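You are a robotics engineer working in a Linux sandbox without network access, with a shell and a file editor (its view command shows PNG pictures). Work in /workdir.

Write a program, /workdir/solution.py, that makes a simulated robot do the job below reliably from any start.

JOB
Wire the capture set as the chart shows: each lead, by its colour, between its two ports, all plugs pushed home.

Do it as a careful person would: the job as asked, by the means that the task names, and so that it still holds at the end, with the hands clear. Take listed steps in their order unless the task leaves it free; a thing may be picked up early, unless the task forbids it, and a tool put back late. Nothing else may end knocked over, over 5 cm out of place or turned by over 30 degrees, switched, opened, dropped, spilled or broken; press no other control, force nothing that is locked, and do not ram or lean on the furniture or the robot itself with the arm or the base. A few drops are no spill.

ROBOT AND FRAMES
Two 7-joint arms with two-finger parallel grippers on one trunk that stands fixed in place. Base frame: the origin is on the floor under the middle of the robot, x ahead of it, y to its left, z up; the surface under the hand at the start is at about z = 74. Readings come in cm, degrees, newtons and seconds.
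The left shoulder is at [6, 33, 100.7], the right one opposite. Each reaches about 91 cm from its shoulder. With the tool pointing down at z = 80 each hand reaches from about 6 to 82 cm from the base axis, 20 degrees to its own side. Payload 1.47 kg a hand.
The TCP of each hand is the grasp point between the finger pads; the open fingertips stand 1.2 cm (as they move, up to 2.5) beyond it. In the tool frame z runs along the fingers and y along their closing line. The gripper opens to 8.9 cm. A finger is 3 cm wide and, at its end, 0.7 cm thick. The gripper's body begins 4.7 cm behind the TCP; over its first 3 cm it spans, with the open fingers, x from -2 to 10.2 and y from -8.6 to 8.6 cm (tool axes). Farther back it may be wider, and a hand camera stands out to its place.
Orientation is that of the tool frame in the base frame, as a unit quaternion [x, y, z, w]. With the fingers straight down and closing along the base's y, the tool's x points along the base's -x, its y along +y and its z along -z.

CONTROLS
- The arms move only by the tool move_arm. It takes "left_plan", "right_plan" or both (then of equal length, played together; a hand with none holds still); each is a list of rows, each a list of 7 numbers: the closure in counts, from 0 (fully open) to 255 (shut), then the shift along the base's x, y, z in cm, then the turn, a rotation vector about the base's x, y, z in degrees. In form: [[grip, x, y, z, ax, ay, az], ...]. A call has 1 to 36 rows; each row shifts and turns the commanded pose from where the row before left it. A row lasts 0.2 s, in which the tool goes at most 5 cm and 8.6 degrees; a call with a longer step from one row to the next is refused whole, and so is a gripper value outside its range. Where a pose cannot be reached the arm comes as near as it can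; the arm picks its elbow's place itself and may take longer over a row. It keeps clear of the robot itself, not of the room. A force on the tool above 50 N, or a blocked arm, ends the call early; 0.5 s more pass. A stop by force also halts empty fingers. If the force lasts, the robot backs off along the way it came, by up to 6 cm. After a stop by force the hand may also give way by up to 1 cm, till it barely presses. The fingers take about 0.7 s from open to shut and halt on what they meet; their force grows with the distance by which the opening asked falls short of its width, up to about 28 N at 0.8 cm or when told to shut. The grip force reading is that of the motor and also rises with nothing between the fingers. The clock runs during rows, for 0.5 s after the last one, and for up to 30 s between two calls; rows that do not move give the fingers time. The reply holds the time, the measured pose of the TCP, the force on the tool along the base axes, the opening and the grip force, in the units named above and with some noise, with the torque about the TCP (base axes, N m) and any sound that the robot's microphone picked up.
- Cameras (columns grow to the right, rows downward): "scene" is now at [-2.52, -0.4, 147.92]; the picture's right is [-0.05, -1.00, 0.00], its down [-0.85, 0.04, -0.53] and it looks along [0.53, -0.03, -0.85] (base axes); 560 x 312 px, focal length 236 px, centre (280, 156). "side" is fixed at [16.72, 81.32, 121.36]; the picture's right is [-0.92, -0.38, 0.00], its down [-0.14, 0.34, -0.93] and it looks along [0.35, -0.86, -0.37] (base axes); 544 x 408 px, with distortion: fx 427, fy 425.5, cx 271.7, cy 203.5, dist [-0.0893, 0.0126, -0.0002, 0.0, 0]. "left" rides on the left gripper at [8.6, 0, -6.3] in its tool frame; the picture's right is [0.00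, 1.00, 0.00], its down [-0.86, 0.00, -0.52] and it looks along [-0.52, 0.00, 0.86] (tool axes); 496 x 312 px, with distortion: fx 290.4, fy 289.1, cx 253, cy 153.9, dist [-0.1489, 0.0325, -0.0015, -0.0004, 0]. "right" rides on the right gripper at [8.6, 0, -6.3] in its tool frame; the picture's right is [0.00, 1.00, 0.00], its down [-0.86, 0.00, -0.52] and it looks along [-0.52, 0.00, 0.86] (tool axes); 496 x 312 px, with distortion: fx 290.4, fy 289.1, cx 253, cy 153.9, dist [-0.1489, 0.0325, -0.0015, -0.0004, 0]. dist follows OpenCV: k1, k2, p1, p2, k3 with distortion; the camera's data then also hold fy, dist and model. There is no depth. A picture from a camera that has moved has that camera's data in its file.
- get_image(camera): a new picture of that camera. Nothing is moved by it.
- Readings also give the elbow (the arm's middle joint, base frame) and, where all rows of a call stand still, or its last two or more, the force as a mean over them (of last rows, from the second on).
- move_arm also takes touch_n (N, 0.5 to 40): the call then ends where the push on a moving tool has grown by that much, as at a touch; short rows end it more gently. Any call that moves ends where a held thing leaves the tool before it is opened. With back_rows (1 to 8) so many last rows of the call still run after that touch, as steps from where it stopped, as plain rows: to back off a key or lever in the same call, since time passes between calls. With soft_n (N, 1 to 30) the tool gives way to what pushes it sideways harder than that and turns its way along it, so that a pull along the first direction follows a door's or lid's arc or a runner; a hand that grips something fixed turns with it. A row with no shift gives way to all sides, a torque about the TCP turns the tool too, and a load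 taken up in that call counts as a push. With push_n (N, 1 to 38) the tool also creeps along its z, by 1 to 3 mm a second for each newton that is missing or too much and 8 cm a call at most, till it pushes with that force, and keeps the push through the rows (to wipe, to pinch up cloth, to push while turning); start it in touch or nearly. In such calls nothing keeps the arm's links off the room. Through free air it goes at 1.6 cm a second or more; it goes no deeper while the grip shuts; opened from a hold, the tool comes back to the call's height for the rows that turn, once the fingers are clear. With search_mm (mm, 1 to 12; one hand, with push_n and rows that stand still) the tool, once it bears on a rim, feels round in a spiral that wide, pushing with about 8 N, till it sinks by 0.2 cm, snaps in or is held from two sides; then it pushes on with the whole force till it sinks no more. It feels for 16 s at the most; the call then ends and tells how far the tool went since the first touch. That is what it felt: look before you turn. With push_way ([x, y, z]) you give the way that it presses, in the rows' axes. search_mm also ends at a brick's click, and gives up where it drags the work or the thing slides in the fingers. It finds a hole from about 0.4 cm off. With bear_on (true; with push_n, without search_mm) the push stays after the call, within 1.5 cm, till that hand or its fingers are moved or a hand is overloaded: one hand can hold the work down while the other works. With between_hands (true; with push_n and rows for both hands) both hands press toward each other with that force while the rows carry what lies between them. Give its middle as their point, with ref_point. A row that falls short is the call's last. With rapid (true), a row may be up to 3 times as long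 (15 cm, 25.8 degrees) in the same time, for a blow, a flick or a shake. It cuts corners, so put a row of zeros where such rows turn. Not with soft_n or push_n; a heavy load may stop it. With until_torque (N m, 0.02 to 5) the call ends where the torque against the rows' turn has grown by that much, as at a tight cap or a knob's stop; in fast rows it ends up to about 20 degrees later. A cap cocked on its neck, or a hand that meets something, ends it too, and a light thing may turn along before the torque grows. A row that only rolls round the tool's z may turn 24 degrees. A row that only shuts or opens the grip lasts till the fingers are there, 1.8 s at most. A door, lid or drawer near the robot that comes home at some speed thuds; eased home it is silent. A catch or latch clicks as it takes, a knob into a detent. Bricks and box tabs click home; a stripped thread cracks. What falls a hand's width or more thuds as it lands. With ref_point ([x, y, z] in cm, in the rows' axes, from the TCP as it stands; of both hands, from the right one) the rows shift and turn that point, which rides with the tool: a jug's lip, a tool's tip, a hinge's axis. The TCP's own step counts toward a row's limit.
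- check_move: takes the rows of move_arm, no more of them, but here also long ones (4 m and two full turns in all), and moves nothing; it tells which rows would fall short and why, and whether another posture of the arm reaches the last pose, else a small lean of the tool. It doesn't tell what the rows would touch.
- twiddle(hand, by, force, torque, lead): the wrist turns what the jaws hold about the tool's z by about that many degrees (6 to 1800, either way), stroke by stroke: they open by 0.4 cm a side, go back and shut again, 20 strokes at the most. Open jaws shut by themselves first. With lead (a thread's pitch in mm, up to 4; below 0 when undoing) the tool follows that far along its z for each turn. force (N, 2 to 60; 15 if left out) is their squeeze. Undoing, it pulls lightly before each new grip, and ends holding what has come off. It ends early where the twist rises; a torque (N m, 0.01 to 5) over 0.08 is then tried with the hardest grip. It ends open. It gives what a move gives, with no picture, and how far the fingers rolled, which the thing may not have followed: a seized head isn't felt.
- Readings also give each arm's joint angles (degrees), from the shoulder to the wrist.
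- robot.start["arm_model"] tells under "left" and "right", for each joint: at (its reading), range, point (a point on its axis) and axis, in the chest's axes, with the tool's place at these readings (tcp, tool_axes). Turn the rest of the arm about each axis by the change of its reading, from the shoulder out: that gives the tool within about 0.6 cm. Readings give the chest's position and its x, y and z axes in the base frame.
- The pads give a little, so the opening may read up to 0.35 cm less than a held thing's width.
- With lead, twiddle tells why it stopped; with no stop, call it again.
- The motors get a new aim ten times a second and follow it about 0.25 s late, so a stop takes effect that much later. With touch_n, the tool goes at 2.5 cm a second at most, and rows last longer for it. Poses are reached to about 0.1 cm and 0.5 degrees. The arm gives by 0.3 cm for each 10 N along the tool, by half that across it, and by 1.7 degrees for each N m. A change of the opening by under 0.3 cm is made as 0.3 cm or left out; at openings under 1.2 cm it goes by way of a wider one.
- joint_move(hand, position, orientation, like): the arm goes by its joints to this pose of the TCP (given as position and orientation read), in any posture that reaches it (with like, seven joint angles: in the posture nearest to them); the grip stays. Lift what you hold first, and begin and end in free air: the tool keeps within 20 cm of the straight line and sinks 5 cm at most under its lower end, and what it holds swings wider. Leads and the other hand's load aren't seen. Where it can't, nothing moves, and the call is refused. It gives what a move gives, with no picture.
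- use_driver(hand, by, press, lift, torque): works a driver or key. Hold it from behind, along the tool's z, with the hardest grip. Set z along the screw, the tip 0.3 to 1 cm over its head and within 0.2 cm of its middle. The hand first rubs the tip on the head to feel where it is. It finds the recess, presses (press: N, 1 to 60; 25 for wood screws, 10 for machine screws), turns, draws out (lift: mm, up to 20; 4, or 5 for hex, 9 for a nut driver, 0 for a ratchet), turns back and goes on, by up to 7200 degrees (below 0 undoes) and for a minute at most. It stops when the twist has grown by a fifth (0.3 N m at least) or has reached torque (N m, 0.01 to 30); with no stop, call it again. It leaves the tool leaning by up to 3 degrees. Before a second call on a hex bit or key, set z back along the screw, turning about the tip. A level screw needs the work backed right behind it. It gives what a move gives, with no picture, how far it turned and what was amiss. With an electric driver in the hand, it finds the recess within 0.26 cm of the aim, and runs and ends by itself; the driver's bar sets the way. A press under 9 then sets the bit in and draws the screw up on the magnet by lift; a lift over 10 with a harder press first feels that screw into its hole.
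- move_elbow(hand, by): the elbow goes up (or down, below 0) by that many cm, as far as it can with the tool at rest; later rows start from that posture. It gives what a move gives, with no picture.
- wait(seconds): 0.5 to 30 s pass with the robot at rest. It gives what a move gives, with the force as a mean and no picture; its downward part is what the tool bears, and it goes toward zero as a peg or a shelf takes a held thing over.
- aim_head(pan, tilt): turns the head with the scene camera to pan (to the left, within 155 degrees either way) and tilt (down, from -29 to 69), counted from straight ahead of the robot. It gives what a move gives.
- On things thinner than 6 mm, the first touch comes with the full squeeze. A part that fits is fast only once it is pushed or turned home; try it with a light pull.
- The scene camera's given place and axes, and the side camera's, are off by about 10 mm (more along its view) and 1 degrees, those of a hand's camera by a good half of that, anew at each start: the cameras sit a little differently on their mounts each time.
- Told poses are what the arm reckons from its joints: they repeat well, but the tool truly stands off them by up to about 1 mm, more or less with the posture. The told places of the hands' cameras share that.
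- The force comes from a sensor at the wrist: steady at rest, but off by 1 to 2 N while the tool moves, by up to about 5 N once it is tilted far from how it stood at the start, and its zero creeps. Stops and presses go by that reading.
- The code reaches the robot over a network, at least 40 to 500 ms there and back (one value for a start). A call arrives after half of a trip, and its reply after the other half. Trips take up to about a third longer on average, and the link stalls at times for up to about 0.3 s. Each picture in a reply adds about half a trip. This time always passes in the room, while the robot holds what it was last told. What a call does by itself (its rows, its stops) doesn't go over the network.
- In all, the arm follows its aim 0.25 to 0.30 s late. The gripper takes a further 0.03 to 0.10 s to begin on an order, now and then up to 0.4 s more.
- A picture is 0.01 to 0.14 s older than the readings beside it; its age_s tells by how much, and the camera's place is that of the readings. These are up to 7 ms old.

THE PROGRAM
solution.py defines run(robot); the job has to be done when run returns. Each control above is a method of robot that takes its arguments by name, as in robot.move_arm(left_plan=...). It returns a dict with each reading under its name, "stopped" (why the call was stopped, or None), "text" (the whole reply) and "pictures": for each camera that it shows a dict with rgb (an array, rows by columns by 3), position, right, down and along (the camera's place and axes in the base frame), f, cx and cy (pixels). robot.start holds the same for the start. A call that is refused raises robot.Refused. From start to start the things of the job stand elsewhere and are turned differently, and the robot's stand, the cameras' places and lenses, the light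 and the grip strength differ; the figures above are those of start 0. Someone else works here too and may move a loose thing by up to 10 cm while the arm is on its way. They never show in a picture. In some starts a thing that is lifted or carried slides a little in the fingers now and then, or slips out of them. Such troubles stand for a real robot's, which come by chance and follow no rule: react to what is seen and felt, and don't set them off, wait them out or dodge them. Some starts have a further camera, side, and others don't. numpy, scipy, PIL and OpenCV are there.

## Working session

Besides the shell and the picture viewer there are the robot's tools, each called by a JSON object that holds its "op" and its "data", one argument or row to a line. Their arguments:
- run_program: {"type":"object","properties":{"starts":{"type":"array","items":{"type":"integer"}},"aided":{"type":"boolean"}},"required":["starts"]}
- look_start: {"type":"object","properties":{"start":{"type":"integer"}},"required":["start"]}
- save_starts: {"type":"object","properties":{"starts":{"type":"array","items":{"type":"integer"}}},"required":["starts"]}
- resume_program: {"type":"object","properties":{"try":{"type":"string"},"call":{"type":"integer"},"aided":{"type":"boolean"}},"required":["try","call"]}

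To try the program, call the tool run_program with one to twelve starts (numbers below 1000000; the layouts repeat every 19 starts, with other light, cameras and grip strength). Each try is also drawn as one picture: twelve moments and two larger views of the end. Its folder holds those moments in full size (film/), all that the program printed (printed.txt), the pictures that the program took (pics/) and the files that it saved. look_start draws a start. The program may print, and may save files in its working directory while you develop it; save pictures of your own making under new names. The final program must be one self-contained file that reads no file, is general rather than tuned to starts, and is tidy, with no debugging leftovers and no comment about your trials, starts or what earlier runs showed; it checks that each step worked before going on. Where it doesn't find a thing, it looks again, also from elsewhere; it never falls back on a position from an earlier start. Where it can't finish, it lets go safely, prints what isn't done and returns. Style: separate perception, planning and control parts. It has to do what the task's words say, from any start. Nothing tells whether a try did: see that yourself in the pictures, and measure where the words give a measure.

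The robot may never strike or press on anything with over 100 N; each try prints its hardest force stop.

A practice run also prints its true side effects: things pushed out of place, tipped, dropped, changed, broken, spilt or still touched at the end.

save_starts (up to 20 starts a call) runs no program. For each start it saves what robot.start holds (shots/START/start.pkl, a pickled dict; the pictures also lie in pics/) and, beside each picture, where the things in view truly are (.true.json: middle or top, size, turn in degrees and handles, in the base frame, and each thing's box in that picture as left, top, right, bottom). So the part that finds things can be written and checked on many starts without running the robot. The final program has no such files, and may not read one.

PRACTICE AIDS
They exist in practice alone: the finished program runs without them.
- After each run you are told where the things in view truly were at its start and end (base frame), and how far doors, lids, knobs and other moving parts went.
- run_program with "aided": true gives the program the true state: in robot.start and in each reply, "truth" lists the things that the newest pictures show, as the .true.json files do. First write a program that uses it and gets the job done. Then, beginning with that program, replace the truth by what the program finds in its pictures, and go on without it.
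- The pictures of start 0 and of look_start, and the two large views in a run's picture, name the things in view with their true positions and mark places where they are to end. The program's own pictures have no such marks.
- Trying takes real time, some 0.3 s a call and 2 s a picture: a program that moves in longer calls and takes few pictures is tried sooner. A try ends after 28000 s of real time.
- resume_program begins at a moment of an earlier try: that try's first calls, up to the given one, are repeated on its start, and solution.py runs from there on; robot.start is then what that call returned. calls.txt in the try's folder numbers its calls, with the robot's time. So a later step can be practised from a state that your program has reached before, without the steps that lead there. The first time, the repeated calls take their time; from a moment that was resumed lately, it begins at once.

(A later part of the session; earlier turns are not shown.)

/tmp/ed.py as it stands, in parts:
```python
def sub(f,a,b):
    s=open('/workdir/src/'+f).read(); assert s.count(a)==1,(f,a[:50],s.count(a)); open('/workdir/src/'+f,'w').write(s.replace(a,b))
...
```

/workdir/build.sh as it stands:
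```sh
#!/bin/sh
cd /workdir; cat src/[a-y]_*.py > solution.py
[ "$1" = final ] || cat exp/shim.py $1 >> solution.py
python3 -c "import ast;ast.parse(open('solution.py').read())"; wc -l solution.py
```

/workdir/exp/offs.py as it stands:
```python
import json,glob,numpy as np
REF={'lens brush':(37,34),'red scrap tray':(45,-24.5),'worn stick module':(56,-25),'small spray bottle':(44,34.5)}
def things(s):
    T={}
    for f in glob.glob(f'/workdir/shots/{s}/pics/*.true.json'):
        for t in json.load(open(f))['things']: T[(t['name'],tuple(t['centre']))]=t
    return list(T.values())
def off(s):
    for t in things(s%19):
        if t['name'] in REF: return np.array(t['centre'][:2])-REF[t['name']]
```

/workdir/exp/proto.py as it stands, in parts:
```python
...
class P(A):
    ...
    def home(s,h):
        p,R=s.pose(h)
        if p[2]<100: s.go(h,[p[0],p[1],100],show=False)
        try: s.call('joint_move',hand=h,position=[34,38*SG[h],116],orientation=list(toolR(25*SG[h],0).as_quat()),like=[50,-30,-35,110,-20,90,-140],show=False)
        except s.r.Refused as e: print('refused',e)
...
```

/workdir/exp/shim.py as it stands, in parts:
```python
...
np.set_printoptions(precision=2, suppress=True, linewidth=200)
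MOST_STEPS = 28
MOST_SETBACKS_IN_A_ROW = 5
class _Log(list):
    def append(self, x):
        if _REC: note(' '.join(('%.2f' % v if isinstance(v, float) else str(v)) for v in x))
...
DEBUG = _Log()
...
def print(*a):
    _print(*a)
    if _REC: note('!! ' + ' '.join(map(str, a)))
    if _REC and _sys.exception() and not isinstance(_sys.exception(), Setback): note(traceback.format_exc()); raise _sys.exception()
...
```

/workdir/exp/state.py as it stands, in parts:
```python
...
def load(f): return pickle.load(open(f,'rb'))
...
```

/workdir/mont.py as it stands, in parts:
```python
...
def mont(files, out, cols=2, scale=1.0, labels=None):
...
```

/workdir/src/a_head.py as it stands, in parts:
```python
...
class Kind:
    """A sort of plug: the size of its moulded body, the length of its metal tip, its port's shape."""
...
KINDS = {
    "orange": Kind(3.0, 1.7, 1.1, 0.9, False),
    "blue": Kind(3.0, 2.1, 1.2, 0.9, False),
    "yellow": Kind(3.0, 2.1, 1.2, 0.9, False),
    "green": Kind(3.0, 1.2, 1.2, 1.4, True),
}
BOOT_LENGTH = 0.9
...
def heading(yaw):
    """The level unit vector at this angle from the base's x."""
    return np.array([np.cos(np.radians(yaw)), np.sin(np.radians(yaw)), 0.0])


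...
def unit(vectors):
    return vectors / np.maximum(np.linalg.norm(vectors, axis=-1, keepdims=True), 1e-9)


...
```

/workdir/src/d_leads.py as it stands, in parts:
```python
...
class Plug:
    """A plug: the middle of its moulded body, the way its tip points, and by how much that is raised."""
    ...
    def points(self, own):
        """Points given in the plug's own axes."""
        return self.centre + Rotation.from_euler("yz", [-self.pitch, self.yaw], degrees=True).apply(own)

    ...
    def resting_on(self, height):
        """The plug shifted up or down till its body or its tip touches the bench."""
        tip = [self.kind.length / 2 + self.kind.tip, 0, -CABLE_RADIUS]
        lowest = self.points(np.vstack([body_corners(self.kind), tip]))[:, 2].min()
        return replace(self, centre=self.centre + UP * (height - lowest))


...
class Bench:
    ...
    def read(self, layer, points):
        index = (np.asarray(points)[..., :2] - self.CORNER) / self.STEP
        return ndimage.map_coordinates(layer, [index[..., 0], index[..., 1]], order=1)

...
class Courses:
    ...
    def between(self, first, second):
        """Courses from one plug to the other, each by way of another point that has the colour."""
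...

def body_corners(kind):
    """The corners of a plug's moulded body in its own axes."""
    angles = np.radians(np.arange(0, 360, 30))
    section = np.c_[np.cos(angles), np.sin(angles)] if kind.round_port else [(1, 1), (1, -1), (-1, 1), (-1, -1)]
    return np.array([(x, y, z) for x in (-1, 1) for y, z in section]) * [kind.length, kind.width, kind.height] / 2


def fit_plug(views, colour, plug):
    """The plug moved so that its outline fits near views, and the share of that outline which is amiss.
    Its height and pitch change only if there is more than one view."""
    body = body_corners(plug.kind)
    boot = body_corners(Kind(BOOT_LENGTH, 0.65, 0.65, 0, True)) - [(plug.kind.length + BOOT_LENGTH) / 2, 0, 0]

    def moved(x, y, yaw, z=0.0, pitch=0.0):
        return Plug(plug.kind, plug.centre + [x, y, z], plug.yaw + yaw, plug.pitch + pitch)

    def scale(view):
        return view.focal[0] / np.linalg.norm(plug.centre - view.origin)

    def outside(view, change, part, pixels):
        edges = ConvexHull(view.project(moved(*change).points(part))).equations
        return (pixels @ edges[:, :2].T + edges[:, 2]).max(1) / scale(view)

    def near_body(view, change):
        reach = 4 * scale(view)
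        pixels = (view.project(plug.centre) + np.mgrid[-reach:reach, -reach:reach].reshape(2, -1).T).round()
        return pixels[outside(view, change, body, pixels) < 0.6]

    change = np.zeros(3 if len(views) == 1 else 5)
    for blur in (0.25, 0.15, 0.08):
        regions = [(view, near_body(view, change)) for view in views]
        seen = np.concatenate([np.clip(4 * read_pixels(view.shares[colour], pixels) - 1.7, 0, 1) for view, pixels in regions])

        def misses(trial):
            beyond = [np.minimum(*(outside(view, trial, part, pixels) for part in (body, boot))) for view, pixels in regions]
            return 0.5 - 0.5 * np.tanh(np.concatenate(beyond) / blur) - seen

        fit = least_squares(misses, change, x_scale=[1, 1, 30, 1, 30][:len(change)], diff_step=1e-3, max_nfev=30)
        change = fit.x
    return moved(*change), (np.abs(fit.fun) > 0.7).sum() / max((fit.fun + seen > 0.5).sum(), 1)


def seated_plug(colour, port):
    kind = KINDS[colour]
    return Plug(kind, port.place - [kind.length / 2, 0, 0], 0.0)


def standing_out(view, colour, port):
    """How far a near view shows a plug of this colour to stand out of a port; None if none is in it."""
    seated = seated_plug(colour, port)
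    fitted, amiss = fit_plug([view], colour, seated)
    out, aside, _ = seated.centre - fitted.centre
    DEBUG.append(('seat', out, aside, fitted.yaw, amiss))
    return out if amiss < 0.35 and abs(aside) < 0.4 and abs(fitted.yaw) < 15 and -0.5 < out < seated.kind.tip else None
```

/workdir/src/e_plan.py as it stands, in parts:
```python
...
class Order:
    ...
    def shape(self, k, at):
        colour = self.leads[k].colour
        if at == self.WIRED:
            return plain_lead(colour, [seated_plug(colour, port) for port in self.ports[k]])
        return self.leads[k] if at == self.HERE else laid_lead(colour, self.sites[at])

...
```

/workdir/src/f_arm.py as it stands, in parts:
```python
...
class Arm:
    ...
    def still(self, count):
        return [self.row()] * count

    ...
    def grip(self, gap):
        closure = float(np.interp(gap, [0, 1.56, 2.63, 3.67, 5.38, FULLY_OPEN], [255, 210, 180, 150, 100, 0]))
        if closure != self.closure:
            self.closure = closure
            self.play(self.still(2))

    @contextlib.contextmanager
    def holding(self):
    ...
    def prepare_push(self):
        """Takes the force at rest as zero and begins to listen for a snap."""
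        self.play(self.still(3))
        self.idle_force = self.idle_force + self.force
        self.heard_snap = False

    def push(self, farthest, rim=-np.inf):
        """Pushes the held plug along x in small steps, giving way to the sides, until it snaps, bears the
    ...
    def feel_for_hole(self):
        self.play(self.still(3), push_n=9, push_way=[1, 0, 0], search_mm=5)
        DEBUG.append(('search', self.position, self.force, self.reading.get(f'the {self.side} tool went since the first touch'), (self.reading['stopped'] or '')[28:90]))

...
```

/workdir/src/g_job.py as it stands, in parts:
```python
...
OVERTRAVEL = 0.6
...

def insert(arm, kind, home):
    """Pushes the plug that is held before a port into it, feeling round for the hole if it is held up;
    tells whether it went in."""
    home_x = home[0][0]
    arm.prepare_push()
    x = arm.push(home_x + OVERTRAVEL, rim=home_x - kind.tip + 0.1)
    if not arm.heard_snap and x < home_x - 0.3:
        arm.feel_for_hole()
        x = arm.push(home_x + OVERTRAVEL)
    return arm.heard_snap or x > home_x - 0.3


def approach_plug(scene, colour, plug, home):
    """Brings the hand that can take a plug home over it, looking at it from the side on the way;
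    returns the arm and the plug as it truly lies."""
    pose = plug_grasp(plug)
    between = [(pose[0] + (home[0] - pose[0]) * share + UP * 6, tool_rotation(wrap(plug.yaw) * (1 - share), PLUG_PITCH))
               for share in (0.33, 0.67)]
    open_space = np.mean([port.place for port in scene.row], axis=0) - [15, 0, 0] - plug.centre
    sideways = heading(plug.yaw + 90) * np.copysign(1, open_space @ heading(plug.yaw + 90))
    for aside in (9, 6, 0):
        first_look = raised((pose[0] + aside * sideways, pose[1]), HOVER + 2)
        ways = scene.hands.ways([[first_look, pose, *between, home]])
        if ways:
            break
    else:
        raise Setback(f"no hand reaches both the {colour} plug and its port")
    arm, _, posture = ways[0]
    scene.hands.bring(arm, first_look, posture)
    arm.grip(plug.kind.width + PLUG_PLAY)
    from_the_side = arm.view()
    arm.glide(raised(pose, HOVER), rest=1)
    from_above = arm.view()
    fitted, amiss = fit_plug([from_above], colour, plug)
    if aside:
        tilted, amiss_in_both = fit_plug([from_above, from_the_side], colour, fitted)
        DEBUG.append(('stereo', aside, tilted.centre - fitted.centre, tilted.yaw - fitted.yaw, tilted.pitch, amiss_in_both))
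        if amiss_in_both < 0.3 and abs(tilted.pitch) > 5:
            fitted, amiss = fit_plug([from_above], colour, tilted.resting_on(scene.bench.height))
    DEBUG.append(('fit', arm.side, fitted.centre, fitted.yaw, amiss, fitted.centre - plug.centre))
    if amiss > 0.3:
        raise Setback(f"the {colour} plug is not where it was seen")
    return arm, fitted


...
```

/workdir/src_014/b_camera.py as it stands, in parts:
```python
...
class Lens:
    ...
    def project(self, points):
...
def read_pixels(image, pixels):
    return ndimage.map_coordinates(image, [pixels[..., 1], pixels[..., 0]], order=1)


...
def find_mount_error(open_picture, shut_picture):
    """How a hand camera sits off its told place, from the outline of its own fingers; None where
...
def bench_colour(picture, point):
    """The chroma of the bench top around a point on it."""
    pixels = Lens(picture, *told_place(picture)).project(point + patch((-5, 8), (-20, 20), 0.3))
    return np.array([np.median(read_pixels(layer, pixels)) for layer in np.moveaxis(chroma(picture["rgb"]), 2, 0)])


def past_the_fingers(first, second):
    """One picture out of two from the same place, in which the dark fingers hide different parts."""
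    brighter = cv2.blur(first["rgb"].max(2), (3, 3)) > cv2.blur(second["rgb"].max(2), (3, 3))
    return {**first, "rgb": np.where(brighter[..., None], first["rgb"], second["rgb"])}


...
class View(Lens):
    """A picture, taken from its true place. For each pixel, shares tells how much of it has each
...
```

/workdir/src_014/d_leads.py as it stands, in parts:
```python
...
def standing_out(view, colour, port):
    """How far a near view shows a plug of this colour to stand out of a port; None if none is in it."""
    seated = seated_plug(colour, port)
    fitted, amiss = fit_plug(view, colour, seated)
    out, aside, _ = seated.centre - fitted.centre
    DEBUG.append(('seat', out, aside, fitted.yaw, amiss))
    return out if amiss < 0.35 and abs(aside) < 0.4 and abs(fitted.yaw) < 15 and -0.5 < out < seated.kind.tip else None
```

```bash
cd /workdir && cat runs/023_start14/notes.txt | cut -c1-200 | head -120; ls runs; cat exp/picks.py; cat exp/base.py; cat exp/e1.py
```

```text
   8 1220.9 survey b:[[24, -40, -90], [33, -40, -96]] g:[[31, 2, -42], [25, -1, 78]]
   8 1220.9 4.33 77 ((0, 15), (0, -2), (1, 5), (1, -2))
   8 1220.9 == CARRY blue -> [21.93 12.53] 0.0 
  11 1229.8 pinch right [ 29.24 -22.19  74.18] 190.09 2.20 0.25 -0.24 87.51
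  14 1237.5 down [-0.   -0.03  0.1 ]
  16 1240.2 gap 0.33
  36 1281.2 survey b:[[39, 17, -6], [39, 7, 0]] g:[[31, 2, -42], [25, -4, -90]]
  36 1281.2 == CARRY blue -> [21.93 12.48] 0.0 OVER
  43 1297.2 pinch right [21.52 12.88 74.18] -84.69 2.20 0.25 -0.19 -176.66
  46 1305.2 down [-0.02 -0.08  0.09]
  48 1308.4 gap 0.33
  59 1336.9 survey b:[[38, 18, 0], [40, 10, 0]] g:[[25, -1, 78], [31, 2, -42]]
  59 1336.9 == PLUG blue [38.3 18.4] 0 -> 18.6
  70 1357.6 stereo 9 [ 0.03  0.03 -0.02] 1.20 -6.64 0.06
  70 1357.6 fit left [38.49 18.27 74.65] -0.95 0.03 [ 0.19 -0.13  0.17]
  73 1363.6 gap 2.11
  76 1369.8 home [47.67 18.63 79.29]
  78 1372.9    step [-0.99 18.62 79.19] [ 0.  0. -0.] False
  79 1374.5    step [-0.71 18.61 79.22] [-2. -0.  1.] False
  80 1376.1    step [-0.55 18.58 79.24] [-7.  0.  3.] False
  81 1377.7    step [-0.51 18.59 79.27] [-11.  -0.   2.] False
  82 1379.3    step [-0.49 18.6  79.31] [-16.   1.   3.] False
  83 1380.9    step [-0.31 18.62 79.31] [-19.  -0.   3.] False
  84 1382.5    step [-0.22 18.63 79.36] [-23.   1.   4.] False
  89 1390.7 seat 2.82 -0.20 -3.69 0.19
  89 1390.7 truth [([41.62, 9.13, 74.6], 158.0, 90), ([48.14, 18.73, 74.6], 171.0, 90)]
  89 1390.7 Traceback (most recent call last):
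  File "solution.py", line 1894, in run
    try: _run(_REC)
         ~~~~^^^^^^
  File "solution.py", line 1923, in _run
    job.changed_y = 10; sc.survey(10); lead = sc.leads['blue']; job.wire(lead, *first_move(lead, sc.ports['blue'])[1:]); job.step()
                                                                ~~~~~~~~^^^^^^^^^^^^^^^^^^^^^^^^^^^^^^^^^^^^^^^^^^^^^^^
  File "solution.py", line 1747, in wire
    plug_in(self.scene, lead, plug, port)
    ~~~~~~~^^^^^^^^^^^^^^^^^^^^^^^^^^^^^^
  File "solution.py", line 1874, in g
    r = f(*a, **k)
  File "solution.py", line 1707, in plug_in
    see_home(scene, arm, lead.colour, port, pushed=True)
    ~~~~~~~~^^^^^^^^^^^^^^^^^^^^^^^^^^^^^^^^^^^^^^^^^^^^
  File "solution.py", line 1630, in see_home
    raise Setback(f"the {colour} plug is not in its port")
<run_path>.Setback: the blue plug is not in its port

002_start0
003_start0
004_start0
005_start0
006_start0
007_start1
007_start9
008_start0
008_start1
008_start13
008_start9
009_start10
009_start11
009_start12
009_start14
009_start17
009_start2
009_start3
009_start4
009_start5
009_start6
009_start7
009_start8
010_start1
010_start11
010_start8
011_start11
012_start11
013_start1
014_start0
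014_start11
014_start12
014_start14
014_start2
014_start4
014_start7
014_start8
015_start14
016_start14
017_start2
018_start14
019_start14
020_start1
020_start14
020_start8
021_start14
022_start14
023_start14
import pickle,sys,numpy as np
for run in sys.argv[1:]:
    st,calls=pickle.load(open(f'/workdir/runs/{run}/record.pkl','rb')); print(run)
    L=[l.split() for l in open(f'/workdir/runs/{run}/notes.txt') if l[:4].strip().isdigit()]
    for i,w in enumerate(L):
        if w[2]=='fit':
            n=int(w[0]); col=next(x[4] for x in L[i::-1] if x[2:4]==['==','PLUG']); xy=[float(v) for v in ' '.join(w[4:]).replace('[',' ').replace(']',' ').split()[:2]]
            T=[t for t in calls[n-1][2].get('truth',[]) if t['name']==col+' plug']
            t=min(T,key=lambda t:np.linalg.norm(np.array(t['centre'][:2])-xy)) if T else {}
            rest=[]
            for x in L[i+1:]:
                if x[2] in('==','survey'): break
                rest.append(x)
            steps=[' '.join(x[3:]).replace('[',' ').replace(']',' ').split() for x in rest if x[2]=='step']
            print(n,col,w[3][0],'z',t.get('centre',[0,0,0])[2],'yaw',t.get('yaw'),'tilt',t.get('tilt'),'| n',len(steps),'last',steps[-1][0:1]+steps[-1][2:] if steps else '','maxF',min([float(s[3]) for s in steps],default=0),'search'*any(x[2]=='search' for x in rest),' '.join(' '.join(x[4:9]) for x in rest if x[2]=='!!'))
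def restore(robot, run):
    st, calls = pickle.load(open(f'/workdir/runs/{run}/record.pkl', 'rb'))
    robot.start = {**st, **robot.start}
    job = Job(robot); sc = job.scene; s = pickle.load(open(f'/workdir/runs/{run}/state.pkl', 'rb'))
    for a, (m, c) in zip(sc.hands.arms, s['m']):
        a.mount_error, a.bench_chroma = m, c; a.parked = a.position[2] > 130
        a.closure = 255.0 if robot.start[a.side + '_grasp_force'] > 12 else float(np.interp(a.gap, [0, 1.56, 2.63, 3.67, 5.38, FULLY_OPEN], [255, 210, 180, 150, 100, 0]))
    sc.face = s['face']; sc.bench.set_height(s['h']); sc.row = [Port(*p) for p in s['row']]
    sc.ports = {c: [sc.row[k] for k in v] for c, v in {'orange':[0,2],'blue':[1,3],'yellow':[4,6],'green':[5,7]}.items()}
    return job
def tr(arm, colour):
    arm.picture(); return [(t['centre'], t['yaw'], t['tilt']) for t in _REC.truth if t['name'] == colour + ' plug' and t['centre'][2] > 76]
def fm(arm):
    return np.array(arm.reading[arm.side + '_contact_force']), np.array(arm.reading[arm.side + '_moment'])
def _run(robot):
    job = restore(robot, '020_start14'); sc = job.scene
    for c in ('yellow', 'orange'):
        for p in sc.ports[c]: p.set_filled(True)
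    sc.ports['green'][0].set_filled(True)
    sc.hands.arms[0].mount_error = None
    sc.look_down(sc.face - 19, sc.row[-1].place[1] - 12)
    job.step(); _print(tr(sc.hands.arms[1], 'green'))
    sc.survey(-20); lead = sc.leads['blue']
    carry(sc, lead, Site(np.array([sc.face - 28, sc.row[2].place[1], sc.bench.height + .18]), 0.0), True)
    job.changed_y = 10; sc.survey(10); lead = sc.leads['blue']; job.wire(lead, *first_move(lead, sc.ports['blue'])[1:]); job.step()
```

```bash
cd /workdir && python3 exp/picks.py 023_start14; cat exp/env.py; cat /tmp/ed.py; cat exp/brief.sh; cat exp/state.py; python3 - <<'E'
import pickle
st,calls=pickle.load(open('/workdir/runs/023_start14/record.pkl','rb'))
for n in (68,70):
    print(calls[n-1][0], [t for t in calls[n-1][2].get('truth',[]) if 'blue' in t['name']])
E
```

```text
023_start14
70 blue l z 74.6 yaw 89.0 tilt 90 | n 7 last ['-0.22', '79.36', '-23.', '1.', '4.', 'False'] maxF -23.0  
import sys,glob,pickle,os,time; sys.path[:0]=['/workdir/exp','/workdir']
from mont import mont
from offs import off
def load(f): return pickle.load(open(f,'rb'))
for _f in sorted(glob.glob('/workdir/src/[a-y]_*.py')): exec(compile(open(_f).read(),_f,'exec'))
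S9=[2,3,4,5,6,7,8,10,11,12,14,17]
def told_mount(s,h):
    st=load(f'/workdir/shots/{s}/start.pkl'); o,a=told_place(st['pictures'][h]); R=Rotation.from_quat(st[h+'_orientation'])
    return R.inv().apply(o-st[h+'_position']),R.inv().apply(a)
DEBUG=[]
COL={'orange':(0,110,255),'yellow':(0,255,255),'green':(0,255,0),'blue':(255,120,0)}
def draw(bench,leads=(),box=(14,58,-42,40),o=(0,0),k=6,extra=()):
    y,x=np.meshgrid(np.arange(box[3],box[2],-1/k)+o[1],np.arange(box[1],box[0],-1/k)+o[0]); G=np.dstack([x,y])
    im=sum(bench.read(bench.shares[c],G)[...,None]*COL[c] for c in COL)*.8+bench.read(bench.clutter([l for l in leads if l])*1.,G)[...,None]*60
    im=np.clip(im,0,255).astype(np.uint8)
    P=lambda p:np.round(np.c_[(box[3]+o[1]-np.atleast_2d(p)[:,1])*k,(box[1]+o[0]-np.atleast_2d(p)[:,0])*k]).astype(np.int32)
    for l in leads:
        if l is None: continue
        cv2.polylines(im,[P(l.cable)],False,(255,255,255),1); cv2.circle(im,tuple(P(l.cable[len(l.cable)//2])[0].tolist()),3,(255,0,255),-1)
        for p in l.plugs: cv2.arrowedLine(im,tuple(P(p.tail)[0].tolist()),tuple(P(p.centre+3*heading(p.yaw))[0].tolist()),(255,255,255),1)
    for pts,c in extra: cv2.polylines(im,[P(pts)],True,c,1)
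    return im
PY=np.array([28.45,23.6,17.5,13.3,9.1,4.9,-4.3,-14.5]); CH={'orange':[0,2],'blue':[1,3],'yellow':[4,6],'green':[5,7]}
def sub(f,a,b):
    s=open('/workdir/src/'+f).read(); assert s.count(a)==1,(f,a[:50],s.count(a)); open('/workdir/src/'+f,'w').write(s.replace(a,b))
def between(f,a,b,new):
    s=open('/workdir/src/'+f).read(); i=s.index(a); j=s.index(b,i) if b else len(s); open('/workdir/src/'+f,'w').write(s[:i]+new+s[j:])
#!/bin/sh
# brief notes of a run: $1 run, $2 first call, $3 last call
awk -v a=${2:-0} -v b=${3:-99999} '$1>=a && $1<=b' /workdir/runs/$1/notes.txt | grep -E "==|!!|STOP|REFUSED|search|Trace|Error|cross|HEARD" | grep -v "HEARD snap" | cut -c1-4,12-150
# usage: state.py run:call ...   (replays with the run's own solution.py)
import sys,pickle,os
def load(f): return pickle.load(open(f,'rb'))
for _arg in sys.argv[1:]:
    _r,_n=_arg.split(':'); exec(open(f'/workdir/runs/{_r}/solution.py').read().split('# ---------------------------------------------------------------- development shim')[0])
    DEBUG=[]; exec(open('/workdir/exp/replay.py').read())
    j=replay(_r,int(_n)); s=j.scene
    pickle.dump(dict(m=[(a.mount_error,a.bench_chroma) for a in s.hands.arms],face=s.face,h=s.bench.height,row=[(p.place,p.is_round) for p in s.row]),open(f'/workdir/runs/{_r}/state.pkl','wb')); print(j.rec.k,[a.mount_error is not None for a in s.hands.arms])
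get_image [{'name': 'blue lead', 'centre': [28.6, 13.3, 74.4], 'corners': [[22.2, 15.1, 74.2], [22.4, 10.5, 74.2], [38.0, 9.8, 74.6], [36.1, 18.3, 74.6]], 'top_z': 74.7}, {'name': 'blue plug', 'centre': [40.7, 9.9, 74.6], 'size': [2.1, 1.2, 3.9], 'yaw': 92.0, 'tilt': 90, 'foot_top_z': [74.0, 75.2]}, {'name': 'blue plug', 'centre': [38.9, 18.3, 74.6], 'size': [2.1, 1.2, 3.9], 'yaw': 89.0, 'tilt': 90, 'foot_top_z': [74.0, 75.2]}]
get_image [{'name': 'blue lead', 'centre': [28.6, 13.3, 74.4], 'corners': [[22.2, 15.1, 74.2], [22.4, 10.5, 74.2], [38.0, 9.8, 74.6], [36.1, 18.3, 74.6]], 'top_z': 74.7}, {'name': 'blue plug', 'centre': [40.7, 9.9, 74.6], 'size': [2.1, 1.2, 3.9], 'yaw': 92.0, 'tilt': 90, 'foot_top_z': [74.0, 75.2]}, {'name': 'blue plug', 'centre': [38.9, 18.3, 74.6], 'size': [2.1, 1.2, 3.9], 'yaw': 89.0, 'tilt': 90, 'foot_top_z': [74.0, 75.2]}]
```

```bash
cd /workdir && cat > /tmp/st.py <<'E'
exec(open('/workdir/exp/env.py').read())
st,calls=load('/workdir/runs/023_start14/record.pkl')
s=load('/workdir/runs/020_start14/state.pkl')
# find calibration pictures
pics=[(i+1,c[1]['camera'],c[2]['left_finger_gap']) for i,c in enumerate(calls) if c[0]=='get_image']
print(pics)
m,ch=s['m'][0]; print(m,ch, s['m'][1])
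E
python3 /tmp/st.py; cat mont.py; cat exp/replay.py
```

```text
import sys, cv2, numpy as np
def mont(files, out, cols=2, scale=1.0, labels=None):
    import os; files=[f for f in files if not isinstance(f,str) or os.path.exists(f)]
    ims=[cv2.imread(f) if isinstance(f,str) else f for f in files]
    ims=[cv2.resize(i,None,fx=scale,fy=scale,interpolation=cv2.INTER_CUBIC) for i in ims]
    h=max(i.shape[0] for i in ims); w=max(i.shape[1] for i in ims)
    rows=(len(ims)+cols-1)//cols
    M=np.zeros((rows*h,cols*w,3),np.uint8)
    for k,i in enumerate(ims):
        r,c=divmod(k,cols); M[r*h:r*h+i.shape[0],c*w:c*w+i.shape[1]]=i
        lab=labels[k] if labels else (files[k][-28:] if isinstance(files[k],str) else str(k))
        cv2.putText(M,lab,(c*w+3,r*h+12),0,0.42,(0,255,255),1)
    cv2.imwrite(out,M)
if __name__=='__main__':
    mont(sys.argv[4:],sys.argv[1],int(sys.argv[2]),float(sys.argv[3]))
class Stop(BaseException): pass
class Replay:
    class Refused(Exception): pass
    def __init__(s, run, upto):
        s.start, s.calls = load(f'/workdir/runs/{run}/record.pkl'); s.k = 0; s.upto = upto
    def __getattr__(s, name):
        def call(**kw):
            if s.k >= min(s.upto, len(s.calls)): raise Stop
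            n, k, r = s.calls[s.k]
            if n != name: print('diverged at', s.k + 1, n, name); raise Stop
            s.k += 1
            if isinstance(r, str): raise s.Refused(r)
            return r
        return call
def replay(run, upto):
    r = Replay(run, upto); j = Job(r)
    try: j.work()
    except Stop: pass
    j.rec = r
    return jTraceback (most recent call last):
  File "/tmp/st.py", line 5, in <module>
    pics=[(i+1,c[1]['camera'],c[2]['left_finger_gap']) for i,c in enumerate(calls) if c[0]=='get_image']
                              ~~~~^^^^^^^^^^^^^^^^^^^
KeyError: 'left_finger_gap'
```

```bash
cd /workdir && cat > /tmp/st.py <<'E'
exec(open('/workdir/exp/env.py').read())
st,calls=load('/workdir/runs/023_start14/record.pkl')
pics=[(i+1,c[1]['camera']) for i,c in enumerate(calls) if c[0]=='get_image']
print(pics)
P=lambda n:calls[n-1][2]['pictures'][calls[n-1][1]['camera']]
L=[n for n,c in pics if c=='left']
a,b=P(L[0]),P(L[1])
m=find_mount_error(a,b); 
if m is None: a,b=b,a; m=find_mount_error(a,b)
ch=bench_colour(past_the_fingers(a,b),np.array([36,0,74.])); print(m,ch)
vs=[View(P(n),m,ch) for n in (70,68)]
true=Plug(KINDS['blue'],np.array([38.9-.45,18.3,74.6]),-1.)
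f1,_=fit_plug(vs[:1],'blue',true); f1b,_=fit_plug(vs[1:],'blue',true); f2,_=fit_plug(vs,'blue',f1); print(f1,f1b,f2,sep='\n')
ims=[]
for v in vs:
  for layer in (v.rgb[...,::-1], np.dstack([(v.shares['blue']*255).astype(np.uint8)]*3)):
    c=v.project(true.centre).astype(int); k=6
    im=cv2.resize(np.ascontiguousarray(layer[c[1]-50:c[1]+50,c[0]-50:c[0]+50]),None,fx=k,fy=k,interpolation=cv2.INTER_NEAREST)
    for pl,col in ((true,(0,255,0)),(f2,(0,0,255))):
        px=(v.project(pl.points(body_corners(pl.kind)))-(c-50)+.5)*k
        cv2.polylines(im,[px[ConvexHull(px).vertices].astype(np.int32)],True,col,1)
    ims.append(im)
mont(ims,'/workdir/v/a.png',2)
E
python3 /tmp/st.py
```

```text
[(2, 'right'), (4, 'right'), (6, 'right'), (8, 'right'), (11, 'right'), (22, 'right'), (26, 'right'), (28, 'right'), (30, 'right'), (32, 'right'), (34, 'right'), (36, 'right'), (39, 'right'), (43, 'right'), (57, 'right'), (59, 'right'), (62, 'left'), (64, 'left'), (68, 'left'), (70, 'left'), (89, 'left')]
[-0.38828643 -0.22419164  0.51102941 -0.41136537  0.29501862 -0.22550907] [0.22469851 0.38374606]
Plug(kind=Kind(length=3.0, width=2.1, height=1.2, tip=0.9, round_port=False), centre=array([38.48762463, 18.27505543, 74.6       ]), yaw=np.float64(-0.9049300799977378), pitch=0.0)
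Plug(kind=Kind(length=3.0, width=2.1, height=1.2, tip=0.9, round_port=False), centre=array([38.5016567 , 18.34505043, 74.6       ]), yaw=np.float64(0.7792534488209715), pitch=0.0)
Plug(kind=Kind(length=3.0, width=2.1, height=1.2, tip=0.9, round_port=False), centre=array([38.59819573, 18.30301701, 74.463998  ]), yaw=np.float64(0.2996862222314203), pitch=np.float64(-6.644485834551479))
```

View /workdir/v/a.png

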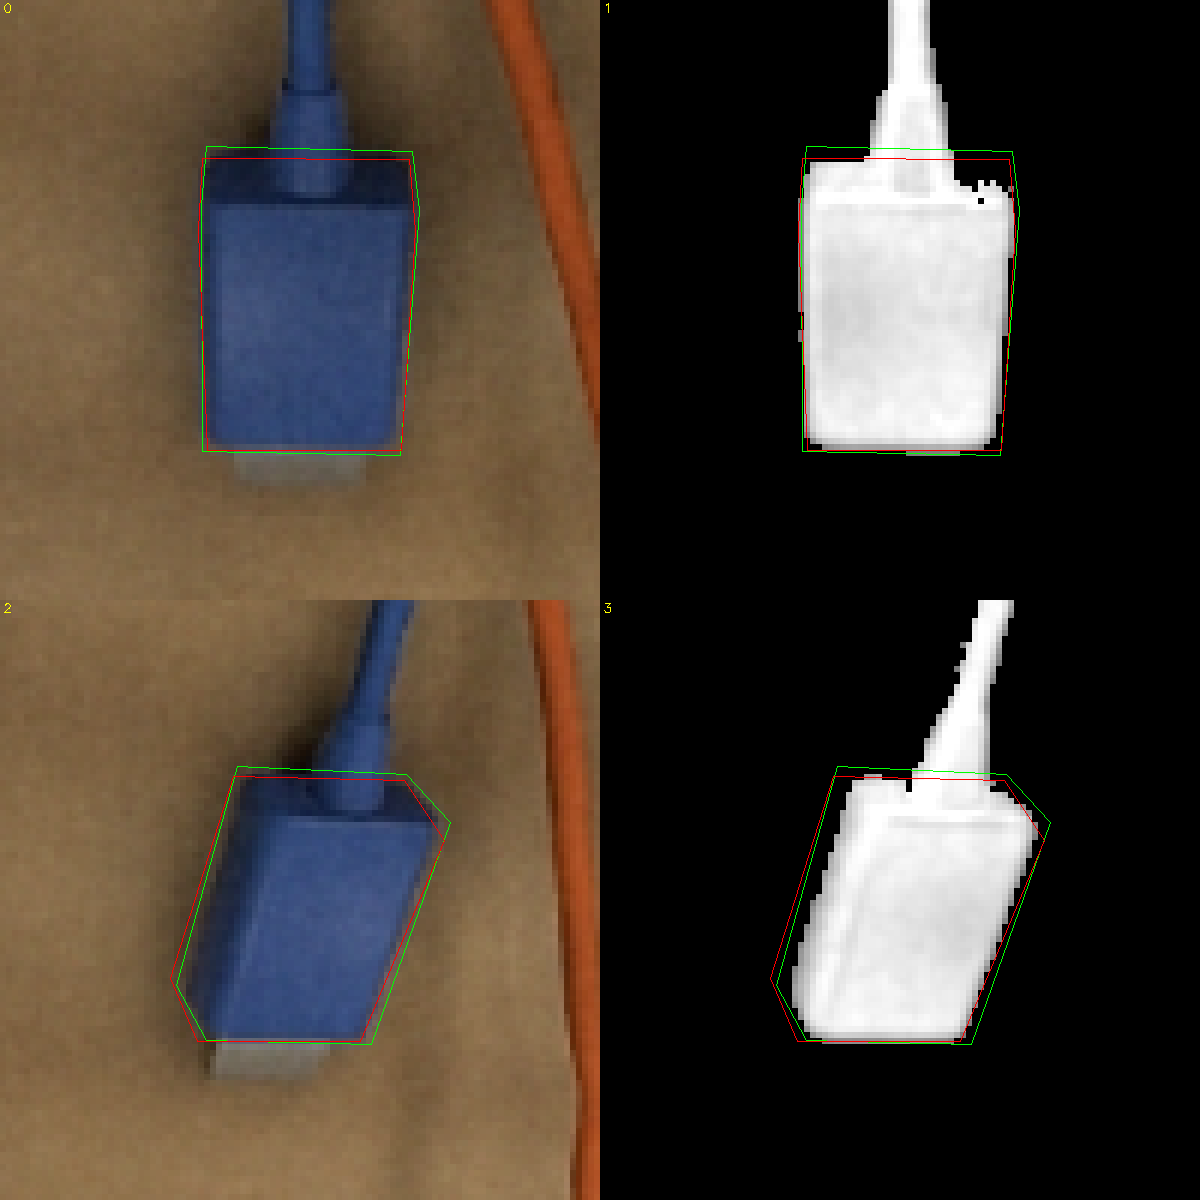

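```bash
cd /workdir && cat > /tmp/gf.py <<'E'
import pickle,glob,numpy as np
for f in sorted(glob.glob('/workdir/runs/0[012]*/record.pkl')):
    try: st,calls=pickle.load(open(f,'rb'))
    except Exception as e: continue
    g={'left':[],'right':[]}; snaps=[]; prev=None
    for n,k,r in calls:
        if isinstance(r,str) or 'left_finger_gap' not in r: continue
        for s in g:
            if s+'_plan' in k and k[s+'_plan'][-1][0]==255 and r[s+'_finger_gap']>1: g[s].append(r[s+'_grasp_force'])
            if s+'_plan' in k and 'snap' in str(r.get('heard')) and prev is not None: snaps.append(int(-prev[s+'_contact_force'][0]))
        prev=r
    print(f.split('/')[-2],{s:round(float(np.median(v)),1) for s,v in g.items() if v},snaps)
E
python3 /tmp/gf.py
```

```text
010_start1 {'left': 27.9, 'right': 27.9} [0, 0]
010_start11 {'right': 28.0} [1, 1, 1, 1]
010_start8 {} []
013_start1 {'right': 27.9} [2, 0]
014_start0 {} []
014_start11 {'left': 27.5, 'right': 27.8} [1, 0, 0]
014_start12 {} []
014_start14 {'left': 27.9, 'right': 28.0} [1, 0, 0, 0, 0, 0, 0, 0]
014_start2 {'left': 27.8, 'right': 27.9} [1, 1, 0, 0, 0, -1, 0, 0]
014_start4 {} []
014_start7 {'left': 26.8, 'right': 26.8} [0, 0, 0, 0, 0, 0]
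014_start8 {'left': 28.0, 'right': 28.0} [0, 0, 0, 0, 0]
015_start14 {'right': 28.0} [18]
016_start14 {'right': 27.8} [15]
017_start2 {'left': 27.9} [14]
018_start14 {} []
019_start14 {} []
020_start1 {'left': 27.9, 'right': 27.9} [15, 14, 15, 13, 13, 13, 15, 13]
020_start14 {'left': 27.8, 'right': 27.9} [13, 13, 16, 15, 15, 13]
020_start8 {'left': 27.9, 'right': 27.9} [12, 14, 13, 14, 14, 12, 14]
021_start14 {} []
022_start14 {'right': 27.9} []
023_start14 {'left': 27.8} []
```

```bash
cd /workdir && cat > /tmp/e.py <<'E'
exec(open('/tmp/ed.py').read())
between('d_leads.py','def body_corners(kind):','def seated_plug','''def body_corners(kind):
    """The corners of a plug's moulded body in its own axes."""
    angles = np.radians(np.arange(0, 360, 30))
    bevelled = np.vstack([np.array([(1, 0.65), (0.8, 1)]) * signs for signs in itertools.product((1, -1), repeat=2)])
    section = np.c_[np.cos(angles), np.sin(angles)] if kind.round_port else bevelled
    return np.array([(x, y, z) for x in (-1, 1) for y, z in section]) * [kind.length, kind.width, kind.height] / 2


def fit_plug(view, colour, plug):
    """The plug shifted and turned on its level till its outline fits a near view, and the share of that
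    outline which is amiss."""
    body = body_corners(plug.kind)
    boot = body_corners(Kind(BOOT_LENGTH, 0.65, 0.65, 0, True)) - [(plug.kind.length + BOOT_LENGTH) / 2, 0, 0]
    scale = view.focal[0] / np.linalg.norm(plug.centre - view.origin)
    square = (view.project(plug.centre) + np.mgrid[-4 * scale:4 * scale, -4 * scale:4 * scale].reshape(2, -1).T).round()

    def moved(x, y, yaw):
        return replace(plug, centre=plug.centre + [x, y, 0], yaw=plug.yaw + yaw)

    def outside(change, part, pixels):
        edges = ConvexHull(view.project(moved(*change).points(part))).equations
        return (pixels @ edges[:, :2].T + edges[:, 2]).max(1) / scale

    change = np.zeros(3)
    for blur in (0.25, 0.15, 0.08):
        pixels = square[outside(change, body, square) < 0.6]
        seen = np.clip(4 * read_pixels(view.shares[colour], pixels) - 1.7, 0, 1)

        def misses(trial):
            return 0.5 - 0.5 * np.tanh(np.minimum(outside(trial, body, pixels), outside(trial, boot, pixels)) / blur) - seen

        fit = least_squares(misses, change, x_scale=[1, 1, 30], diff_step=1e-3, max_nfev=30)
        change = fit.x
    return moved(*change), (np.abs(fit.fun) > 0.7).sum() / max((fit.fun + seen > 0.5).sum(), 1)


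def find_pitch(views, colour, plug):
    """By how much a plug's tip is raised: its axis lies in the plane that each of two views sees it in."""
    for _ in range(3):
        fits = [fit_plug(view, colour, plug) for view in views]
        if max(amiss for _, amiss in fits) > 0.35:
            return 0.0
        axis = unit(np.cross(*(np.cross(*(fitted.points([(0, 0, 0), (1, 0, 0)]) - view.origin))
                               for view, (fitted, _) in zip(views, fits))))
        rise = axis[2] * np.sign(axis @ heading(plug.yaw))
        plug = replace(fits[0][0], pitch=float(np.clip(np.degrees(np.arcsin(rise)), -30, 30)))
    return plug.pitch


''')
sub('d_leads.py','fit_plug([view], colour, seated)','fit_plug(view, colour, seated)')
between('g_job.py','    fitted, amiss = fit_plug([from_above], colour, plug)','    DEBUG.append((\'fit\'','''    fitted, amiss = fit_plug(from_above, colour, plug)
    pitch = find_pitch([from_above, from_the_side], colour, fitted) if aside else 0.0
    DEBUG.append(('stereo', aside, pitch))
    if abs(pitch) > 8:
        fitted, amiss = fit_plug(from_above, colour, replace(fitted, pitch=pitch).resting_on(scene.bench.height))
''')
sub('g_job.py','for aside in (9, 6, 0):','for aside in (13, 9, 0):')
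between('g_job.py','def insert(','def approach_plug','''def insert(arm, kind, home):
    """Pushes the plug that is held before a port into it, feeling round for the hole if it is held up;
    tells whether it snapped in."""
    home_x = home[0][0]
    arm.prepare_push()
    arm.push(home_x + OVERTRAVEL, rim=home_x - kind.tip + 0.1)
    if not arm.heard_snap:
        arm.feel_for_hole()
        arm.push(home_x + OVERTRAVEL)
    return arm.heard_snap


''')
E
python3 /tmp/e.py; cat >> /tmp/st.py <<'E'
E
sed -i 's/^f1,_=.*/f1,a1=fit_plug(vs[0],"blue",true); f2,a2=fit_plug(vs[1],"blue",true); print(f1.centre,f1.yaw,a1,f2.centre,f2.yaw,a2,find_pitch(vs,"blue",f1))/' /tmp/st.py; python3 /tmp/st.py; grep -n "farthest\|return x\|the x that" src/f_arm.py
```

```text
[(2, 'right'), (4, 'right'), (6, 'right'), (8, 'right'), (11, 'right'), (22, 'right'), (26, 'right'), (28, 'right'), (30, 'right'), (32, 'right'), (34, 'right'), (36, 'right'), (39, 'right'), (43, 'right'), (57, 'right'), (59, 'right'), (62, 'left'), (64, 'left'), (68, 'left'), (70, 'left'), (89, 'left')]
[-0.38828643 -0.22419164  0.51102941 -0.41136537  0.29501862 -0.22550907] [0.22469851 0.38374606]
[38.48509153 18.27841246 74.6       ] -0.903623063024914 0.03259098316132537 [38.49931114 18.34257507 74.6       ] -0.08870741929128245 0.027166882276843468 1.4051963547015023
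118:    def push(self, farthest, rim=-np.inf):
120:        most force, is at the farthest x, or is held up before the rim's x. Then it eases off. Returns
121:        the x that it got to."""
126:            DEBUG.append(('   step', self.position - [farthest - 0.6, 0, 0], self.force.round(), self.heard_snap))
127:            if stopped or self.heard_snap or x > farthest or push > (MOST_PUSH if x > rim else MOST_PUSH / 2):
130:        return x
```

```bash
cd /workdir && cat > /tmp/e.py <<'E'
exec(open('/tmp/ed.py').read())
sub('f_arm.py','''Then it eases off. Returns
        the x that it got to."""''','''Then it eases off."""''')
sub('f_arm.py','''self.still(2))
        return x
''','''self.still(2))
''')
E
python3 /tmp/e.py; sed -i 's/^MOST_STEPS = 28/MOST_STEPS = 40/; s/^MOST_SETBACKS_IN_A_ROW = 5/MOST_SETBACKS_IN_A_ROW = 6/' exp/shim.py
cat >> /tmp/st.py <<'E'
for col in ('green','blue'):
  for pitch in (-20,-10,0,12):
    t=Plug(KINDS[col],true.centre,5.,pitch).resting_on(74.)
    for v in vs:
        im=np.zeros(v.rgb.shape[:2],np.uint8).repeat(4,0).repeat(4,1)
        for part in (body_corners(t.kind),body_corners(Kind(BOOT_LENGTH, 0.65, 0.65, 0, True)) - [1.95, 0, 0]):
            px=(v.project(t.points(part))+.5)*4-.5; cv2.fillPoly(im,[px[ConvexHull(px).vertices].round().astype(np.int32)],255)
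        v.shares[col]=cv2.resize(im,v.rgb.shape[1::-1],interpolation=cv2.INTER_AREA)/255
    f,a=fit_plug(vs[0],col,Plug(KINDS[col],true.centre,0.)); t0=time.time(); print(col,pitch,a,find_pitch(vs,col,f),time.time()-t0)
E
python3 /tmp/st.py | tail -8; ./build.sh
```

```text
green -20 0.10916179337231968 -21.325972995968286 0.4789466857910156
green -10 0.025145067698259187 -10.08288742213693 0.4707803726196289
green 0 0.0 -0.1599424986930187 0.5445160865783691
green 12 0.021526418786692758 11.688375358971468 0.529677152633667
blue -20 0.09729132117191819 -21.54010477300624 0.6584234237670898
blue -10 0.01366120218579235 -10.785955997545875 0.5969583988189697
blue 0 0.0 -0.2804265656162855 0.5625567436218262
blue 12 0.02045328911000553 12.246461709416556 0.5955379009246826
1902 solution.py
```

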